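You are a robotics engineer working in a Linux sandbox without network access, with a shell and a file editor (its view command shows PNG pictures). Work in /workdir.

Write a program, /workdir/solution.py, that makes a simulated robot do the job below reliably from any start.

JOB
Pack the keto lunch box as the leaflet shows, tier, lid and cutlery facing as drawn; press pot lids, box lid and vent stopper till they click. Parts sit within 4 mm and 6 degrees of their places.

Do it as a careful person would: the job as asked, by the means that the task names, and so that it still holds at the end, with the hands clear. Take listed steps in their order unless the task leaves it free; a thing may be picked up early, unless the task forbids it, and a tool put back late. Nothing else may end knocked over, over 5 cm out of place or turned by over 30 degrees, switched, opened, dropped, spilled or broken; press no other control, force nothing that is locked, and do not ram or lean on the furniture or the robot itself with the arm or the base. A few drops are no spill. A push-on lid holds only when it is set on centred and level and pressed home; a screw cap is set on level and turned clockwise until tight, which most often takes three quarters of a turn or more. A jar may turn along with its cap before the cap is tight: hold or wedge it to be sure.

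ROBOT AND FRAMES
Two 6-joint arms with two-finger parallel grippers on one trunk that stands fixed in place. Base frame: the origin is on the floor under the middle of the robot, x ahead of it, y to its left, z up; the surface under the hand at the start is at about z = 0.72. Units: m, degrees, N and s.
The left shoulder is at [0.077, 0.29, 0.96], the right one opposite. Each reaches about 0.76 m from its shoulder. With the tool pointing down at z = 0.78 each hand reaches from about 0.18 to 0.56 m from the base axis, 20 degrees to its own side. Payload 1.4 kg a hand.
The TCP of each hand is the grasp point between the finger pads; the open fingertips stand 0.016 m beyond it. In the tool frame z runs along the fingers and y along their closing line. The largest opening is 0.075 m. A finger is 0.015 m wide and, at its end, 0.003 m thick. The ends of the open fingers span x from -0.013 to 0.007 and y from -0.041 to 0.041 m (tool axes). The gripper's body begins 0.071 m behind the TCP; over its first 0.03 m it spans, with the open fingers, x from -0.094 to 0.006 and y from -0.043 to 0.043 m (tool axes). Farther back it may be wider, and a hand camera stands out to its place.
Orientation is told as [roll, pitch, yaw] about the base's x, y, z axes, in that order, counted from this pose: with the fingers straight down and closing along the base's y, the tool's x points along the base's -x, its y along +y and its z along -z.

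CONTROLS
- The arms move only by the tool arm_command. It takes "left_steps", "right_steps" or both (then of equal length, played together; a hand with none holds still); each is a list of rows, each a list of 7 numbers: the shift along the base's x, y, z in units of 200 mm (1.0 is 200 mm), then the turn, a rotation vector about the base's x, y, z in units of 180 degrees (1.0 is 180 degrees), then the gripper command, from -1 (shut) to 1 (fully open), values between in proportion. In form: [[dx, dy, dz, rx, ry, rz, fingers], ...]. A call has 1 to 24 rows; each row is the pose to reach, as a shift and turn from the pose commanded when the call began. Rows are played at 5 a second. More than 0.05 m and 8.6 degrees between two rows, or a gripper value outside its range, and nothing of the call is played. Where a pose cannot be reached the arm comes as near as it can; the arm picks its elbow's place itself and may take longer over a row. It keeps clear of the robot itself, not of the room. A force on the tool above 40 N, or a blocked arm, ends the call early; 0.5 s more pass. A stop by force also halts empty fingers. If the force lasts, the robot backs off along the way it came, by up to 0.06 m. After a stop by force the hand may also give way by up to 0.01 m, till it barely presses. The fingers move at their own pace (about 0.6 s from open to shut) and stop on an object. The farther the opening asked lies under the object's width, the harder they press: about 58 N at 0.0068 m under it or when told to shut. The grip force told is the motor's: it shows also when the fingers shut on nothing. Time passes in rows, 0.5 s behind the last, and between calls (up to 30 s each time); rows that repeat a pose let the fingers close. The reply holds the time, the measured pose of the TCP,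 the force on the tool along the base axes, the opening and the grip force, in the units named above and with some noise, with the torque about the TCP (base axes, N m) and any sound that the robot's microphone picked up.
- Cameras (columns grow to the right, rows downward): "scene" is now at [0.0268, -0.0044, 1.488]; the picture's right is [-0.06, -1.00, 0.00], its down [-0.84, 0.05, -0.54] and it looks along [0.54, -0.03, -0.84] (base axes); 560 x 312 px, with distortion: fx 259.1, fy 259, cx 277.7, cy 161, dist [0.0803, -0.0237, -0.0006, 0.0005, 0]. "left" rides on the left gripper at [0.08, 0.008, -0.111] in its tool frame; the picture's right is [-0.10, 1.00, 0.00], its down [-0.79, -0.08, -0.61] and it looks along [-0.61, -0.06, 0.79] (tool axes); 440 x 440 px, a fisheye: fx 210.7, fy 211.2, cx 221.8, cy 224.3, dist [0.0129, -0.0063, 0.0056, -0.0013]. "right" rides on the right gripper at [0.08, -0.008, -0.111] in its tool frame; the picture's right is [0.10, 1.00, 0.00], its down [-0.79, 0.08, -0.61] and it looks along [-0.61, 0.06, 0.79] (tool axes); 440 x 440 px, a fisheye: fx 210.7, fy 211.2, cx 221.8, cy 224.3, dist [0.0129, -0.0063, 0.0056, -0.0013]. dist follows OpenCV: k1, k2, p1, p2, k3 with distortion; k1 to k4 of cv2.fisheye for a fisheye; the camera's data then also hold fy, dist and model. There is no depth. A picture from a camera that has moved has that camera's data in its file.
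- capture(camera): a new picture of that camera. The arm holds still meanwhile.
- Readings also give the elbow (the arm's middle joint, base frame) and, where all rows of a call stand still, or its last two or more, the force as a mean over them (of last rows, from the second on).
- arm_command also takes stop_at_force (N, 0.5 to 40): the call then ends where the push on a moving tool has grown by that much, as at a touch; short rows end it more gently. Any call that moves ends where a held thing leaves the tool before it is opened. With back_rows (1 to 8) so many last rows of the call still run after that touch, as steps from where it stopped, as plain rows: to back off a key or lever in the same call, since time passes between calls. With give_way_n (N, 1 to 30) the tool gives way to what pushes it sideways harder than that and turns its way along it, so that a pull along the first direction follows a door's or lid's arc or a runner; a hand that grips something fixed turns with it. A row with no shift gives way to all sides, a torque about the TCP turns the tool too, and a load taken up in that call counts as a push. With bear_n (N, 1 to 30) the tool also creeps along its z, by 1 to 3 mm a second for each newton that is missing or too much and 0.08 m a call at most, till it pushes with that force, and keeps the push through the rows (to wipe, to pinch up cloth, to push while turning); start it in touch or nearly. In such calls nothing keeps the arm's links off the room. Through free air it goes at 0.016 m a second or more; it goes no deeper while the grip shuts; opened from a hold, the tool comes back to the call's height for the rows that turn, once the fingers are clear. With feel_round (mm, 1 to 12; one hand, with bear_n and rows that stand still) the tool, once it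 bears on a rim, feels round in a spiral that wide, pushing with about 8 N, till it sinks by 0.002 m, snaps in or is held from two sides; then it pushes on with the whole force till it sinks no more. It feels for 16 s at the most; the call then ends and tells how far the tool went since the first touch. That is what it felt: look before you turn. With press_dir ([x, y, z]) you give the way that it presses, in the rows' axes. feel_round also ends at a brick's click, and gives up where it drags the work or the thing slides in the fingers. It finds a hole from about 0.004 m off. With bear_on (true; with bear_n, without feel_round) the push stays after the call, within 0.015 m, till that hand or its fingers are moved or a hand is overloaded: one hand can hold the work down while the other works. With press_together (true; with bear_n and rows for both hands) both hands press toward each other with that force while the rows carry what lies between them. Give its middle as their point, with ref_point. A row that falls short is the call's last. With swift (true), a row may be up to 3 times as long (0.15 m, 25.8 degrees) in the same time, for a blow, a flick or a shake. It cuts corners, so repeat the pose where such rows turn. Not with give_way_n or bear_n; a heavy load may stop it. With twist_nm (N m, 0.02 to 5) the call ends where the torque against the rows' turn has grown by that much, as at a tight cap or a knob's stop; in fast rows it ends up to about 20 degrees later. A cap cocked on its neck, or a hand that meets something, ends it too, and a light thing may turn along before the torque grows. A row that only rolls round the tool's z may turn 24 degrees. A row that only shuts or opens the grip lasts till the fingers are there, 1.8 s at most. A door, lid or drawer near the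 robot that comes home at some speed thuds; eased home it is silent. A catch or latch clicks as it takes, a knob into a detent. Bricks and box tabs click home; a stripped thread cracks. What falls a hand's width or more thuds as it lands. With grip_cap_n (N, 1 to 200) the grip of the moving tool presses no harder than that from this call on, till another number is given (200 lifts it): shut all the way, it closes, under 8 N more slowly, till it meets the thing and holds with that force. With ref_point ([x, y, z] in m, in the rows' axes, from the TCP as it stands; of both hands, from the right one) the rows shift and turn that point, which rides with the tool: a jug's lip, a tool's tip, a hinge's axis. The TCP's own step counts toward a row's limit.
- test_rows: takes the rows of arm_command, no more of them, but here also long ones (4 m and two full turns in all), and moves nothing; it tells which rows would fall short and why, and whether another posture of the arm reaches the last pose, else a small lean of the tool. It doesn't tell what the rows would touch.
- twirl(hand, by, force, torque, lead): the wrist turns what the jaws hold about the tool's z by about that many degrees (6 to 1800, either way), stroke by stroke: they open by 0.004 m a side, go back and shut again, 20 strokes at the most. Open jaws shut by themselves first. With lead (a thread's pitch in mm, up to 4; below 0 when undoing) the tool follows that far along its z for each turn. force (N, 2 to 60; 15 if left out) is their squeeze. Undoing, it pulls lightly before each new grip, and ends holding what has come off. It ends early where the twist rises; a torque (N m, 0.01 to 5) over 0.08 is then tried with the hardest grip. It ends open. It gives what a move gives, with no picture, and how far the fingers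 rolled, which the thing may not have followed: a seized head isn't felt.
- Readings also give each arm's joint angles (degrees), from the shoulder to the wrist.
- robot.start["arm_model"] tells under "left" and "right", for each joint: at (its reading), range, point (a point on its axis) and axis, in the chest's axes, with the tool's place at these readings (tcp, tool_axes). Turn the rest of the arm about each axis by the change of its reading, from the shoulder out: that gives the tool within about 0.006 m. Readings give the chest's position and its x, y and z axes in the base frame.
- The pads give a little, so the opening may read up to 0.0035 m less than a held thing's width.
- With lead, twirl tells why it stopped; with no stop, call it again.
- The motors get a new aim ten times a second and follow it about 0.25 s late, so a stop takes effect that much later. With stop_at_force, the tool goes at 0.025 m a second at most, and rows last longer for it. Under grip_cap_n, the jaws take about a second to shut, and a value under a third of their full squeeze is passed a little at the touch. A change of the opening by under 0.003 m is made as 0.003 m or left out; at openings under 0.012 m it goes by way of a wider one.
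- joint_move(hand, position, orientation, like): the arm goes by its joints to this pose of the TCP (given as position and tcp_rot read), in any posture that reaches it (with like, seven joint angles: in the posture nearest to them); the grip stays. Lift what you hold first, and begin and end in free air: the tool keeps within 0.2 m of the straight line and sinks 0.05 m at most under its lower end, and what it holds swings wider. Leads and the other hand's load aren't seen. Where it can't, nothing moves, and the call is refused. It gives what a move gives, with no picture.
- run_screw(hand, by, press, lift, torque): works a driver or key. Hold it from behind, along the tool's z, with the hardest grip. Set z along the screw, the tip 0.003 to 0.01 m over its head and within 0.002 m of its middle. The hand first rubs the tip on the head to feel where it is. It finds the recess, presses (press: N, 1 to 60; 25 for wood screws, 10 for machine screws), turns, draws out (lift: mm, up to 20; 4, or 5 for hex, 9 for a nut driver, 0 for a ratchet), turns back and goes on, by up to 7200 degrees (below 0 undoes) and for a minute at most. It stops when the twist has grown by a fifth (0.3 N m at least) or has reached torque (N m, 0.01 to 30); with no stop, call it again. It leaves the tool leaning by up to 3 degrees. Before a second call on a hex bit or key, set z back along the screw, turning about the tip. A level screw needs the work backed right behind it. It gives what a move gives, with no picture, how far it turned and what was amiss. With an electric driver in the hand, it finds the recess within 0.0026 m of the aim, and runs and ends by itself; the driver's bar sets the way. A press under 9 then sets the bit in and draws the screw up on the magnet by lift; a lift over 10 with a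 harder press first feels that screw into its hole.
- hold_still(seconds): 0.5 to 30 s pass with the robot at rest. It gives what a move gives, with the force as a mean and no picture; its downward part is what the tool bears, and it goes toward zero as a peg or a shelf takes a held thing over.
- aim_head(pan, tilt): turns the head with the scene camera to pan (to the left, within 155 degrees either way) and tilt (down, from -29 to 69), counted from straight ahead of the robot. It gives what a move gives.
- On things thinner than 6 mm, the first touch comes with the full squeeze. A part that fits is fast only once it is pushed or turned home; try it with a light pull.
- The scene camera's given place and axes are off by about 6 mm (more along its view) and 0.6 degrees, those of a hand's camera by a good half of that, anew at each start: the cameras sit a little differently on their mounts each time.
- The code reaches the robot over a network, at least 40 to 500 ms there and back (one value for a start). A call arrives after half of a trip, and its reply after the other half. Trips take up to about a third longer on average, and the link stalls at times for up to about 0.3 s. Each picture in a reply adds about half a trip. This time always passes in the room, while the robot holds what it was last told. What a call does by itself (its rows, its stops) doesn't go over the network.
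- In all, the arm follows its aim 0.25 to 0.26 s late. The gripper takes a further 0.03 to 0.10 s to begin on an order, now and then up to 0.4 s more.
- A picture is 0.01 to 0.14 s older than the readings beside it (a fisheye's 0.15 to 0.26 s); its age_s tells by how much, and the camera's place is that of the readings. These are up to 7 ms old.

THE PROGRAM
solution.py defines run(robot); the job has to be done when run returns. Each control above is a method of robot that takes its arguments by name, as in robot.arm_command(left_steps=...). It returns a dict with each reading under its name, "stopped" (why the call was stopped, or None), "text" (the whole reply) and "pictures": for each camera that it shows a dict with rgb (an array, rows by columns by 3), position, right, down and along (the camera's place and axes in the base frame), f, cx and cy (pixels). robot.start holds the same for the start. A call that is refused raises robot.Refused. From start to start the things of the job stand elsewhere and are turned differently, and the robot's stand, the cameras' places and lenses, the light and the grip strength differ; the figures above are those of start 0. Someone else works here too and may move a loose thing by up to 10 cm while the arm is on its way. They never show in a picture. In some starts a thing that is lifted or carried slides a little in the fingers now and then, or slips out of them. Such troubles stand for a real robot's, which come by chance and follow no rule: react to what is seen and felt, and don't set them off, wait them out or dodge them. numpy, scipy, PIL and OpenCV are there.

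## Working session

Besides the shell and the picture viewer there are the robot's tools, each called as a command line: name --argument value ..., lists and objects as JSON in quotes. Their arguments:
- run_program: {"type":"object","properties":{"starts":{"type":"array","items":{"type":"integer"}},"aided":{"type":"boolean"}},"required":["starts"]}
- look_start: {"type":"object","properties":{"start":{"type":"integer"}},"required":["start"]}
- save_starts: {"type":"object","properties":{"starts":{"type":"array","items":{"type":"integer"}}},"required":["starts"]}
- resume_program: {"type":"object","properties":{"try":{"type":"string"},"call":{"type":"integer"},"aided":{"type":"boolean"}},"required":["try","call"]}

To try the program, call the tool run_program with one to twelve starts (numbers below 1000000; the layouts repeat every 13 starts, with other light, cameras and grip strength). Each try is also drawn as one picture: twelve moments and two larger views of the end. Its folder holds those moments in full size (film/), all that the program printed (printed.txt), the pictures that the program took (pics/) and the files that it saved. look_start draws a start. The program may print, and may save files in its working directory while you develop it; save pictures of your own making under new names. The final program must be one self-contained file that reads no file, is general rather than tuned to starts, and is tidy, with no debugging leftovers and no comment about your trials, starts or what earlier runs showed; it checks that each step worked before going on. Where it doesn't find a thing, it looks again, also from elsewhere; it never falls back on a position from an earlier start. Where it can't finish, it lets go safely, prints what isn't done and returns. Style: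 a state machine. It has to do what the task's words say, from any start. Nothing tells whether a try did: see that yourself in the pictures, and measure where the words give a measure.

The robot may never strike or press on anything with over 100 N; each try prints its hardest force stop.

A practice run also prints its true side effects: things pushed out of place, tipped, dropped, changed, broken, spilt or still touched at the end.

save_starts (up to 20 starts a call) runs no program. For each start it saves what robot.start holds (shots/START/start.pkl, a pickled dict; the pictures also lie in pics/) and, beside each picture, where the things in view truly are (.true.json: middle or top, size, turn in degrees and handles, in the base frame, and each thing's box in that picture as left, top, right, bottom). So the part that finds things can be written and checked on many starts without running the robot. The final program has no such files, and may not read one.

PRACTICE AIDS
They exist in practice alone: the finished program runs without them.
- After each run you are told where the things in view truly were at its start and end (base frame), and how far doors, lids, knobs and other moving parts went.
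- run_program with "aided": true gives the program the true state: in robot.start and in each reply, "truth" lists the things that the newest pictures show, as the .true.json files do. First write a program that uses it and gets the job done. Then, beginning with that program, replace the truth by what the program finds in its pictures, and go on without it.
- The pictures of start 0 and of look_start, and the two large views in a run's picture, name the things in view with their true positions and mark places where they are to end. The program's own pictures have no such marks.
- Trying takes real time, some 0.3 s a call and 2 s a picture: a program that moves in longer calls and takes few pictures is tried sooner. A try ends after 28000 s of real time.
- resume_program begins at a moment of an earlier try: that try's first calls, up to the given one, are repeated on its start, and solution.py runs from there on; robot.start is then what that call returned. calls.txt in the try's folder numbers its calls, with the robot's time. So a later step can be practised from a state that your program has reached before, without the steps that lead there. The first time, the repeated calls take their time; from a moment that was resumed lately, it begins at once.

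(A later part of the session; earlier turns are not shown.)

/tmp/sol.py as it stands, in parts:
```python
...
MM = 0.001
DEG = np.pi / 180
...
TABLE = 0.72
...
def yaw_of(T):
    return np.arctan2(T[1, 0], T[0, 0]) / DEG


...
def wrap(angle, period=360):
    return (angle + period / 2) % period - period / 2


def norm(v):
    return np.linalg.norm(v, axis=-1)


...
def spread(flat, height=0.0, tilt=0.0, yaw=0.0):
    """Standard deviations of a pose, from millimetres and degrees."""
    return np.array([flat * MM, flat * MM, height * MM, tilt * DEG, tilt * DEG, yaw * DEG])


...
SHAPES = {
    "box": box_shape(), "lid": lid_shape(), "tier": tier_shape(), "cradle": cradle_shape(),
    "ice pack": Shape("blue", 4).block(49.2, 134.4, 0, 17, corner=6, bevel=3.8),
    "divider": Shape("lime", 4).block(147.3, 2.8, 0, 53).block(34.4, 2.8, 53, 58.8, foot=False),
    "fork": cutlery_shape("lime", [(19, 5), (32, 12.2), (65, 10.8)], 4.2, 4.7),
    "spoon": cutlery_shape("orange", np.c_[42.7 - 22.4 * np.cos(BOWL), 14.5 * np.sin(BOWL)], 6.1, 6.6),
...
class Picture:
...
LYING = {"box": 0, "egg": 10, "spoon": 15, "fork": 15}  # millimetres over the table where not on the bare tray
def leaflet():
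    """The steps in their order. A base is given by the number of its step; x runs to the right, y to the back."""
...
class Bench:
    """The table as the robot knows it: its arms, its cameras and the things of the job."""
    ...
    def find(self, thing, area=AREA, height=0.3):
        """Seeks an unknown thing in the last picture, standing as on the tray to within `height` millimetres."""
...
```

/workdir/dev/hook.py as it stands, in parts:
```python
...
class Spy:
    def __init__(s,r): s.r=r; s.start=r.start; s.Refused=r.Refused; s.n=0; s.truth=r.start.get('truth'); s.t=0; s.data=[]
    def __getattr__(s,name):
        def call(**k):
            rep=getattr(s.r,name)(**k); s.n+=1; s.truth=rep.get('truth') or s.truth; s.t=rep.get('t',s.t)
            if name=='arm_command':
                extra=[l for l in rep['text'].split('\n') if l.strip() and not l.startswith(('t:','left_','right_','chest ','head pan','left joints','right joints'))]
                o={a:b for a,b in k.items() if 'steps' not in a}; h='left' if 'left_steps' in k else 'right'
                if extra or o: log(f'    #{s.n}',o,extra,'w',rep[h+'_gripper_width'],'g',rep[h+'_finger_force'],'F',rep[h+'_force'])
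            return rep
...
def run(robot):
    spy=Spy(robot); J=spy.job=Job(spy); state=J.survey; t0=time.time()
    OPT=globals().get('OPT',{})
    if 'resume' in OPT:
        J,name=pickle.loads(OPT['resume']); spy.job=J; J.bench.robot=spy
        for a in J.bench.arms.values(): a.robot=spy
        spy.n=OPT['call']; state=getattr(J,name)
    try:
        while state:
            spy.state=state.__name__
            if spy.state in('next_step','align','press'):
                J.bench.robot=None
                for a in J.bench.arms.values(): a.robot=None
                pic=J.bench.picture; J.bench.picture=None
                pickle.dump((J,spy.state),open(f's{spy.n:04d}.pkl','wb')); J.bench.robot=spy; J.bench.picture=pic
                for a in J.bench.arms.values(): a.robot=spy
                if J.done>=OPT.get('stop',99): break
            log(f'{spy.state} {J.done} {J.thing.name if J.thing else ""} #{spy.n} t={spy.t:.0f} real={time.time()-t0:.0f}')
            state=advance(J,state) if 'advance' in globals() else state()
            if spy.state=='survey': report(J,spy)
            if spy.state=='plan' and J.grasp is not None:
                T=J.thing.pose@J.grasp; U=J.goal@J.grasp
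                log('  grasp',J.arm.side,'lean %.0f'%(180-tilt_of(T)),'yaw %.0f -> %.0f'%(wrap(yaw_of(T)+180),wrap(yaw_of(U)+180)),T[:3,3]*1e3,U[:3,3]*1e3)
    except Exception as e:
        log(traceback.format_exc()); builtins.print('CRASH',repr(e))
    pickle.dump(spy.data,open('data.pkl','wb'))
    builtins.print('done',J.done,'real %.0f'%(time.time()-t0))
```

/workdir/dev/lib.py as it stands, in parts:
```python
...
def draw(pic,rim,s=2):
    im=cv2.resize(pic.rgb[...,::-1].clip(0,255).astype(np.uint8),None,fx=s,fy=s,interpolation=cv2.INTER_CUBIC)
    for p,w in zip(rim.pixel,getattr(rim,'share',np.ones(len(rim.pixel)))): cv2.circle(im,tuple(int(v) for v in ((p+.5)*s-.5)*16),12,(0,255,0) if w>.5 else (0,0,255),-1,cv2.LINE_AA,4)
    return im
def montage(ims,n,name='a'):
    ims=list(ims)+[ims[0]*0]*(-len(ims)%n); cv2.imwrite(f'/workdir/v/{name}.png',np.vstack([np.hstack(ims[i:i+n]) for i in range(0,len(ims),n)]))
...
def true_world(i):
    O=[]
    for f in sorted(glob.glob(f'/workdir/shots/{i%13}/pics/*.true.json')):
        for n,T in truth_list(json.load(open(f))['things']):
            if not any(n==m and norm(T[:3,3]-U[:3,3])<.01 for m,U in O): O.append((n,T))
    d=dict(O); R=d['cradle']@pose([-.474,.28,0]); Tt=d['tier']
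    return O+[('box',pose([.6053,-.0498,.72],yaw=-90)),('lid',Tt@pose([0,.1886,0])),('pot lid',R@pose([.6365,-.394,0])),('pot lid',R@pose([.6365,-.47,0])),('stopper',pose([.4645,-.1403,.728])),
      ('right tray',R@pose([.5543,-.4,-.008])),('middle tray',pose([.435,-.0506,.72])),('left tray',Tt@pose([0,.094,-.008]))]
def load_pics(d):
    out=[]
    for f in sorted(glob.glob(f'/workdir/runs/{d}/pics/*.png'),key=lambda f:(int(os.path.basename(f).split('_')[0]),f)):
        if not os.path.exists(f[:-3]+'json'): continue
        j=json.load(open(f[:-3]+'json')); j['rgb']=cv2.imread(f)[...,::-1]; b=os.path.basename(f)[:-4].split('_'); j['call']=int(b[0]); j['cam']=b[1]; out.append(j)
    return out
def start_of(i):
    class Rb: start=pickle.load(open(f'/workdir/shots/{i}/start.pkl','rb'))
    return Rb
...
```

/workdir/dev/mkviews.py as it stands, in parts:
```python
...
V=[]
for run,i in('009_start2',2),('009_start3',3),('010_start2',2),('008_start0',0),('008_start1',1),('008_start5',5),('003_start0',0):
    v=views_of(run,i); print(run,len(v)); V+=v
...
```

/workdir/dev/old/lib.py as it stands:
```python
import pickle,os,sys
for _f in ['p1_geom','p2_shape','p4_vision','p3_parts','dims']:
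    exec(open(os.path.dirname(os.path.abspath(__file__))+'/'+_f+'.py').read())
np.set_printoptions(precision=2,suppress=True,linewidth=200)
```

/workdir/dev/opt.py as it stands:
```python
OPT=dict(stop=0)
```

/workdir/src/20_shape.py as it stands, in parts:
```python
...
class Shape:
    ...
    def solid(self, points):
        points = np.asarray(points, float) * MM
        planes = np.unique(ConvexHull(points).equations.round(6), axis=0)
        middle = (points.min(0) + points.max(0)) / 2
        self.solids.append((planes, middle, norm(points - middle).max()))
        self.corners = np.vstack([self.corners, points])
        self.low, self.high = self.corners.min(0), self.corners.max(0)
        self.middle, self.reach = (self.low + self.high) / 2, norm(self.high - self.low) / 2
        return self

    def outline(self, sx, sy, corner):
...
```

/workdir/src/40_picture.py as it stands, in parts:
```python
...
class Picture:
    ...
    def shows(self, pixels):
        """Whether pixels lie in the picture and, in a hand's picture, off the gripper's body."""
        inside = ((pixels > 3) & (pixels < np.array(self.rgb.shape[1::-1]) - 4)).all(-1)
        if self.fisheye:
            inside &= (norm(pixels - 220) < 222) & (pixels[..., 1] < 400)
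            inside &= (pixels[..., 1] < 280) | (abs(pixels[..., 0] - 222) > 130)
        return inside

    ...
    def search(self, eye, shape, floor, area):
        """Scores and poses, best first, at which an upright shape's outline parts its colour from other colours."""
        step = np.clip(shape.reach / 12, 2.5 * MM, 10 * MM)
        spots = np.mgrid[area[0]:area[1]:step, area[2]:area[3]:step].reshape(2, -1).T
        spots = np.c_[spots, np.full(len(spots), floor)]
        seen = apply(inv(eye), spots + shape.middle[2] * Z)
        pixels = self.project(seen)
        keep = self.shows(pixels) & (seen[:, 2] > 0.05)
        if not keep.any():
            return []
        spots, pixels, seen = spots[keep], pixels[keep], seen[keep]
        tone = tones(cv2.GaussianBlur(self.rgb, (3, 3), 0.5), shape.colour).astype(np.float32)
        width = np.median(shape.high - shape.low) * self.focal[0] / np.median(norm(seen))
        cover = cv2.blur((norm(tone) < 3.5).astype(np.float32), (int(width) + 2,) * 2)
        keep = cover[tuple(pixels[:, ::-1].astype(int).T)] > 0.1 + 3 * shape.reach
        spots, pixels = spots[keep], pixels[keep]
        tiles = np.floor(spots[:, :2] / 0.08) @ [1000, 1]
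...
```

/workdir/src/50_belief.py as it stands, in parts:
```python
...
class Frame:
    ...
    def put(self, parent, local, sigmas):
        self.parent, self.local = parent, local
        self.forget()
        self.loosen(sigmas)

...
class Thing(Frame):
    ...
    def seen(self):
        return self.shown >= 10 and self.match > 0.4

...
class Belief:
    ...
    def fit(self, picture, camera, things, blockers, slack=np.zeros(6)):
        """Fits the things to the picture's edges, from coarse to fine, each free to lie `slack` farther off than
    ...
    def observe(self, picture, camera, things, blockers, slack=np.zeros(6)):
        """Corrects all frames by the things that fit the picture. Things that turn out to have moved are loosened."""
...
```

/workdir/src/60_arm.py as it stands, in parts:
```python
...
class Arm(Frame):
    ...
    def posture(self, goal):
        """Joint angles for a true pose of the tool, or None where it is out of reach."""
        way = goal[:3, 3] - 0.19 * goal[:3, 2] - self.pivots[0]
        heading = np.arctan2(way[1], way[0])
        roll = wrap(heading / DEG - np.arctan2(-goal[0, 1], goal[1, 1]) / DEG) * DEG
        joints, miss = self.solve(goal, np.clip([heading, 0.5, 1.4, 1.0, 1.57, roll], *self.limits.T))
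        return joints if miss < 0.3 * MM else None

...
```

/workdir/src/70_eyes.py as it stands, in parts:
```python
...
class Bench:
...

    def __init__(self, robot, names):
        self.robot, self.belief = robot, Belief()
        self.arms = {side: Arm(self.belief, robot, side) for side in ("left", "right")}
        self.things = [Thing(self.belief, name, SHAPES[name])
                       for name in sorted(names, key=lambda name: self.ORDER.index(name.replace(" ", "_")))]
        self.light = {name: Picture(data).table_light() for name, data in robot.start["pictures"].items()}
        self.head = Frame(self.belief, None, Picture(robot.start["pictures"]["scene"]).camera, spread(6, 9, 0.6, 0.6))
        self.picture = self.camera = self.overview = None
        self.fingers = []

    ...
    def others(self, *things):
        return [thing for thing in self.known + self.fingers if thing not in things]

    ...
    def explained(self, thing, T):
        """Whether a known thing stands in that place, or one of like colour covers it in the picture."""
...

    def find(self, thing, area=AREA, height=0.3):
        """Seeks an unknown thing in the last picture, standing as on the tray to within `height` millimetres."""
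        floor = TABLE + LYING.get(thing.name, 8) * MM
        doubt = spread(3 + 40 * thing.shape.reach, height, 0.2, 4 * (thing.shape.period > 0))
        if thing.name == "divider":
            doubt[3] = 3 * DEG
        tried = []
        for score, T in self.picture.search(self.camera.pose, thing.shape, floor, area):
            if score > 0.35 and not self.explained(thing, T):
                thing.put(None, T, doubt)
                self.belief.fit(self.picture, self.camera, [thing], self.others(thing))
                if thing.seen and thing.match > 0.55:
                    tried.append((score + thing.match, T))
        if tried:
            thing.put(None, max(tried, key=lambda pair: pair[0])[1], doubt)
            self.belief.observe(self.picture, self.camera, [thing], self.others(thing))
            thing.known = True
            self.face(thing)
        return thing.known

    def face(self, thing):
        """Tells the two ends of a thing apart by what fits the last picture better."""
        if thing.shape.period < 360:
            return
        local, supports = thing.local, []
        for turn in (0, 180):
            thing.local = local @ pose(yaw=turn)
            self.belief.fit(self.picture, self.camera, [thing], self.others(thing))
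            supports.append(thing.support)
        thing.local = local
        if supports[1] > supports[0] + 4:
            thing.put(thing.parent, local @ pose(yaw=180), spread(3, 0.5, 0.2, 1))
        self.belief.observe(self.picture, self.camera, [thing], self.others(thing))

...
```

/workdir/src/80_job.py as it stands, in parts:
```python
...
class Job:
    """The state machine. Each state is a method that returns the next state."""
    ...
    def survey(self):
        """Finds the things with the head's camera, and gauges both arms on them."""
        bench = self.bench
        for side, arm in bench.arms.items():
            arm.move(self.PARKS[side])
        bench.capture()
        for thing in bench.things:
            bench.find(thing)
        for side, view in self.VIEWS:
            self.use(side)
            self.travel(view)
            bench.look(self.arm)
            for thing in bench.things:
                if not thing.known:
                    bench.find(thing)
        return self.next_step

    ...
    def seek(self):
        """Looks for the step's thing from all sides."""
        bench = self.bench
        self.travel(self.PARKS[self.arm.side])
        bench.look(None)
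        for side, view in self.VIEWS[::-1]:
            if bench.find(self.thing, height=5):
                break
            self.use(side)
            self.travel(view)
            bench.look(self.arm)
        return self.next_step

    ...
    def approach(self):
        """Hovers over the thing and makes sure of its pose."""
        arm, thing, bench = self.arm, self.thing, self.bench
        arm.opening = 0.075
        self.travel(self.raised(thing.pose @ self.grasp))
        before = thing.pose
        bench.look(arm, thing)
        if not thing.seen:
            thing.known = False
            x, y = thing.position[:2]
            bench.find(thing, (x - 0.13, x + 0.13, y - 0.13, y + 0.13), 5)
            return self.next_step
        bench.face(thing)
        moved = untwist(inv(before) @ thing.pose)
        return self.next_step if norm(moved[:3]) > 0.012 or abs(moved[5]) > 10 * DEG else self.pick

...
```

View /workdir/v/a.png

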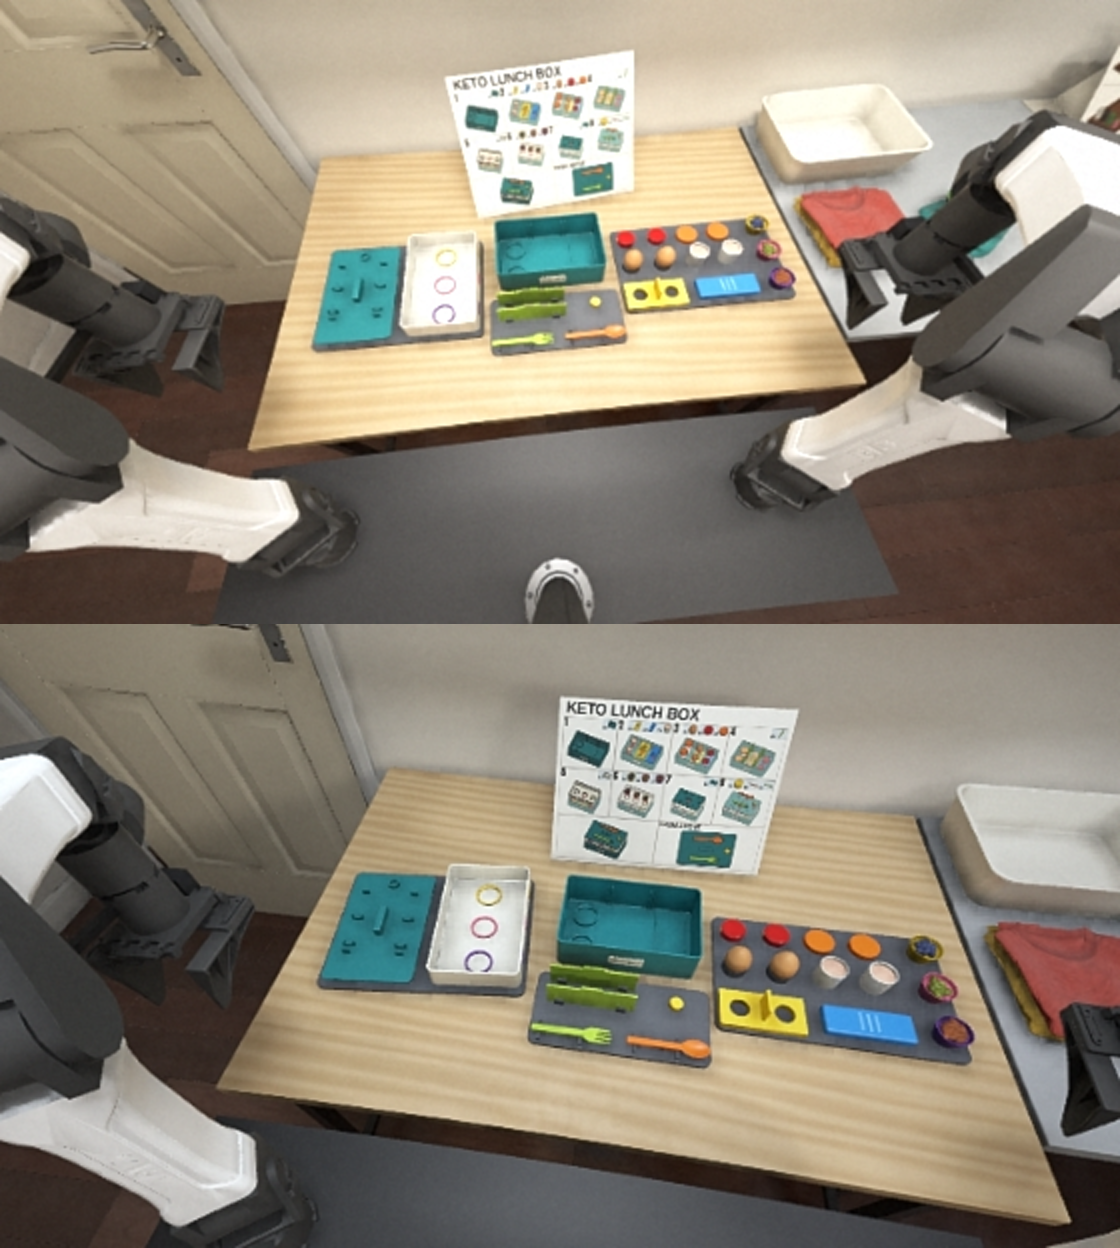

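```bash
cd /workdir/dev; cat > t3.py <<'E'
from lib import *
ims=[]
for run,i in ('009_start3',3),:
    st=start_of(i); b=Bench(st,[s.name for s in leaflet()]); p=[p for p in load_pics(run) if p['cam']=='scene'][1]
    b.picture=b.overview=Picture(p,b.light['scene']); b.camera=b.head; t0=time.time(); O=true_world(i); print(b.light)
    for t in b.things:
        b.find(t); T=min([T for n,T in O if n==t.name],key=lambda T:norm(T[:3,3]-t.position)); print(t.name,t.known,round(t.match,2),t.position*1e3,(t.position-T[:3,3])*1e3,round(wrap(yaw_of(t.pose)-yaw_of(T))))
    f=b.belief.fit(b.picture,b.head,b.known,[]); f.rim.share=f.share
    ims.append(draw(b.picture,f.rim,4)[300:950,500:1700])
montage(ims,1)
for n,T in O: print(n,T[:3,3]*1e3)
E
python3 t3.py
```

```text
{'scene': np.float32(1.3028572), 'right': np.float32(0.7828571), 'left': np.float32(1.3542857)}
box True 0.86 [626.2  -58.15 720.  ] [20.9  -8.35  0.  ] 0
lid True 0.92 [571.23 374.88 728.  ] [18.94 -9.69  0.  ] 0
tier True 0.65 [571.64 188.92 727.93] [22.64 -7.08 -0.07] 0
cradle True 0.89 [ 496.2  -292.93  727.99] [ 22.2  -12.93  -0.01] 0
ice pack True 0.91 [ 496.79 -459.16  727.98] [ 21.79 -17.16  -0.02] 180
divider True 0.9 [465.23  -5.99 728.  ] [19.23 -7.99 -0.  ] 179
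divider True 0.84 [512.61  -6.41 728.01] [26.61 -8.41  0.01] 180
spoon True 0.78 [ 405.14 -141.85  735.  ] [ 17.14 -13.85  -0.  ] -1
fork True 0.9 [405.33  19.46 735.  ] [17.33 -8.54 -0.  ] 0
pot True 0.88 [ 583.87 -490.24  727.99] [ 23.87 -20.24  -0.01] 90
pot True 0.85 [ 602.85 -427.67  728.01] [ 42.85 -33.67   0.01] 90
egg True 0.91 [ 640.38 -398.18  730.01] [ 80.38 -80.18   0.01] 90
egg True 0.89 [ 640.92 -475.63  730.  ] [  80.92 -157.63    0.  ] 90
cheese True 0.92 [ 661.6  -335.73  727.98] [ 24.6  -17.73  -0.02] 90
cheese True 0.91 [ 660.16 -256.73  728.  ] [ 23.16 -14.73   0.  ] 90
pot lid True 0.72 [ 598.15 -345.79  728.  ] [-38.35  48.21   0.  ] 0
pot lid True 0.7 [ 598.73 -265.33  728.  ] [-37.77 128.67   0.  ] 0
almond cup True 0.59 [ 461.99 -543.22  727.99] [-13.01  16.78  -0.01] 90
olive cup True 0.83 [ 495.35 -583.59  727.98] [-59.65 -23.59  -0.02] 90
blueberry cup True 0.75 [ 654.45 -580.59  728.01] [ 19.45 -20.59   0.01] 90
stopper True 0.88 [ 481.93 -151.09  728.01] [ 17.43 -10.79   0.01] 0
tier [549. 196. 728.]
pot [ 560. -394.  728.]
egg [ 560. -242.  730.]
egg [ 560. -318.  730.]
pot [ 560. -470.  728.]
cheese [ 637. -242.  728.]
cheese [ 637. -318.  728.]
almond cup [ 475. -560.  728.]
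fork [388.  28. 735.]
spoon [ 388. -128.  735.]
divider [446.   2. 728.]
divider [486.   2. 728.]
ice pack [ 475. -442.  728.]
cradle [ 474. -280.  728.]
olive cup [ 555. -560.  728.]
blueberry cup [ 635. -560.  728.]
box [605.3 -49.8 720. ]
lid [552.29 384.57 728.  ]
pot lid [ 636.5 -394.   728. ]
pot lid [ 636.5 -470.   728. ]
stopper [ 464.5 -140.3  728. ]
right tray [ 554.3 -400.   720. ]
middle tray [435.  -50.6 720. ]
left tray [550.64 289.99 720.  ]
```

View /workdir/v/a.png

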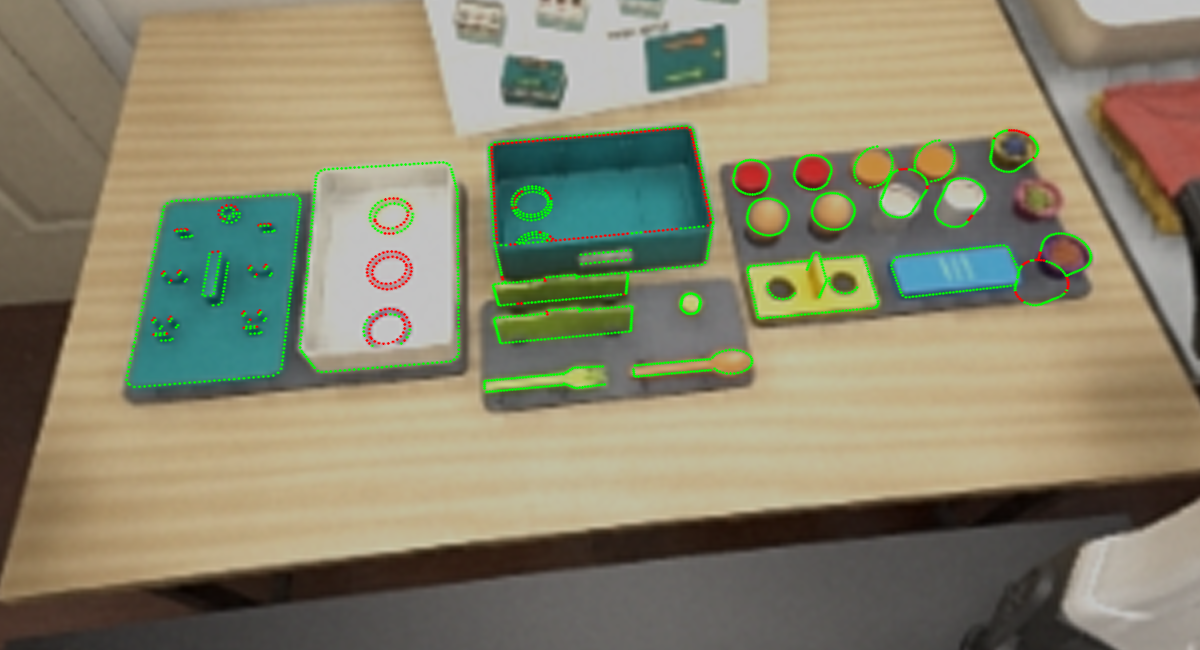

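```bash
cd /workdir; python3 - <<'E'
s=open('src/70_eyes.py').read()
a=s.index('    def find(self'); b=s.index('    def face(self')
s=s[:a]+'''    def candidates(self, thing, area, height):
        """Qualities and poses at which an unknown thing fits the last picture, standing as on its tray to within
        `height` millimetres."""
        doubt = spread(3 + 40 * thing.shape.reach, height, 0.2, 4 * (thing.shape.period > 0))
        if thing.name == "divider":
            doubt[3] = 3 * DEG
        floor, found = TABLE + LYING.get(thing.name, 8) * MM, []
        for score, T in self.picture.search(self.camera.pose, thing.shape, floor, area):
            if score > 0.35 and not self.explained(thing, T):
                thing.put(None, T, doubt)
                self.belief.fit(self.picture, self.camera, [thing], self.others(thing))
                if thing.seen and thing.match > 0.6:
                    found.append((score + thing.match, thing.name, T, doubt))
        return found

    def find(self, area=AREA, height=0.3):
        """Seeks the unknown things in the last picture: the large ones first, lest a bit of one pass for a small one,
        and the small ones, which look alike, from near by and in rivalry."""
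        missing = {thing.name: thing for thing in self.things if not thing.known}
        groups = [[thing] for thing in missing.values() if not thing.shape.small]
        groups.append([thing for thing in missing.values() if thing.shape.small])
        for group in groups:
            options = [option for thing in group for option in self.candidates(thing, area, height)]
            for _, name, T, doubt in sorted(options, key=lambda option: -option[0]):
                thing = next((thing for thing in self.things if thing.name == name and not thing.known), None)
                if thing and not self.explained(thing, T):
                    thing.put(None, T, doubt)
                    self.belief.observe(self.picture, self.camera, [thing], self.others(thing))
                    thing.known = True
                    self.face(thing)

'''+s[b:]
a=s.index('    ORDER = '); b=s.index('    def __init__')
s=s[:a]+'\n'+s[b:]
s=s.replace('''        self.things = [Thing(self.belief, name, SHAPES[name])
                       for name in sorted(names, key=lambda name: self.ORDER.index(name.replace(" ", "_")))]
''','''        self.things = [Thing(self.belief, name, SHAPES[name])
                       for name in sorted(names, key=lambda name: -SHAPES[name].reach)]
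''')
open('src/70_eyes.py','w').write(s)
s=open('src/20_shape.py').read()
s=s.replace('''norm(self.high - self.low) / 2
''','''norm(self.high - self.low) / 2
        self.small = self.reach < 0.05
''')
open('src/20_shape.py','w').write(s)
s=open('src/40_picture.py').read()
s=s.replace("keep = self.shows(pixels) & (seen[:, 2] > 0.05)\n","keep = self.shows(pixels) & (seen[:, 2] > 0.05) & (norm(seen) < (0.4 if shape.small else 2))\n")
open('src/40_picture.py','w').write(s)
s=open('src/80_job.py').read()
s=s.replace('''        for thing in bench.things:
            bench.find(thing)
''','''        bench.find()
''').replace('''            for thing in bench.things:
                if not thing.known:
                    bench.find(thing)
''','''            bench.find()
''').replace('''            if bench.find(self.thing, height=5):
''','''            bench.find(height=5)
            if self.thing.known:
''').replace("bench.find(thing, (x - 0.13","bench.find((x - 0.13")
open('src/80_job.py','w').write(s)
s=open('dev/hook.py').read()
s=s.replace("s.data=[]\n","s.data=[]; s.tape=[]\n").replace("s.t=rep.get('t',s.t)\n","s.t=rep.get('t',s.t)\n            if OPT.get('tape'): s.tape.append((name,k,rep))\n")
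s=s.replace("    OPT=globals().get('OPT',{})\n","").replace("    pickle.dump(spy.data,","    if OPT.get('tape'): pickle.dump((robot.start,spy.tape),open('tape.pkl','wb'))\n    pickle.dump(spy.data,")
open('dev/hook.py','w').write(s)
E
echo "OPT=dict(stop=0,tape=1)" > dev/opt.py; dev/build.sh hook.py opt.py; cat > dev/t4.py <<'E'
from lib import *
st=start_of(3); b=Bench(st,[s.name for s in leaflet()]); print([t.name for t in b.things])
for s,v in Job.VIEWS+list(Job.PARKS.items()): print(np.degrees(b.arms[s].posture(v)) if b.arms[s].posture(v) is not None else None)
E
cd dev; python3 t4.py
```

```text
['box', 'tier', 'lid', 'divider', 'divider', 'cradle', 'ice pack', 'spoon', 'fork', 'egg', 'egg', 'almond cup', 'olive cup', 'blueberry cup', 'pot', 'pot', 'pot lid', 'pot lid', 'cheese', 'cheese', 'stopper']
[-10.3   39.59  61.75  66.65  89.94  -0.3 ]
[ 19.93  39.25  64.58  64.58  86.9  -14.75]
[-20.69  45.97  53.27  65.77  89.82  -0.67]
[  3.02  38.07  71.04  59.74  85.54 -21.55]
[28.23 41.09 61.65 62.41 92.12  7.95]
[-36.    3.7 100.8  75.5  90.  -36. ]
[-40.52   7.74  96.32  75.94  90.   -40.52]
```

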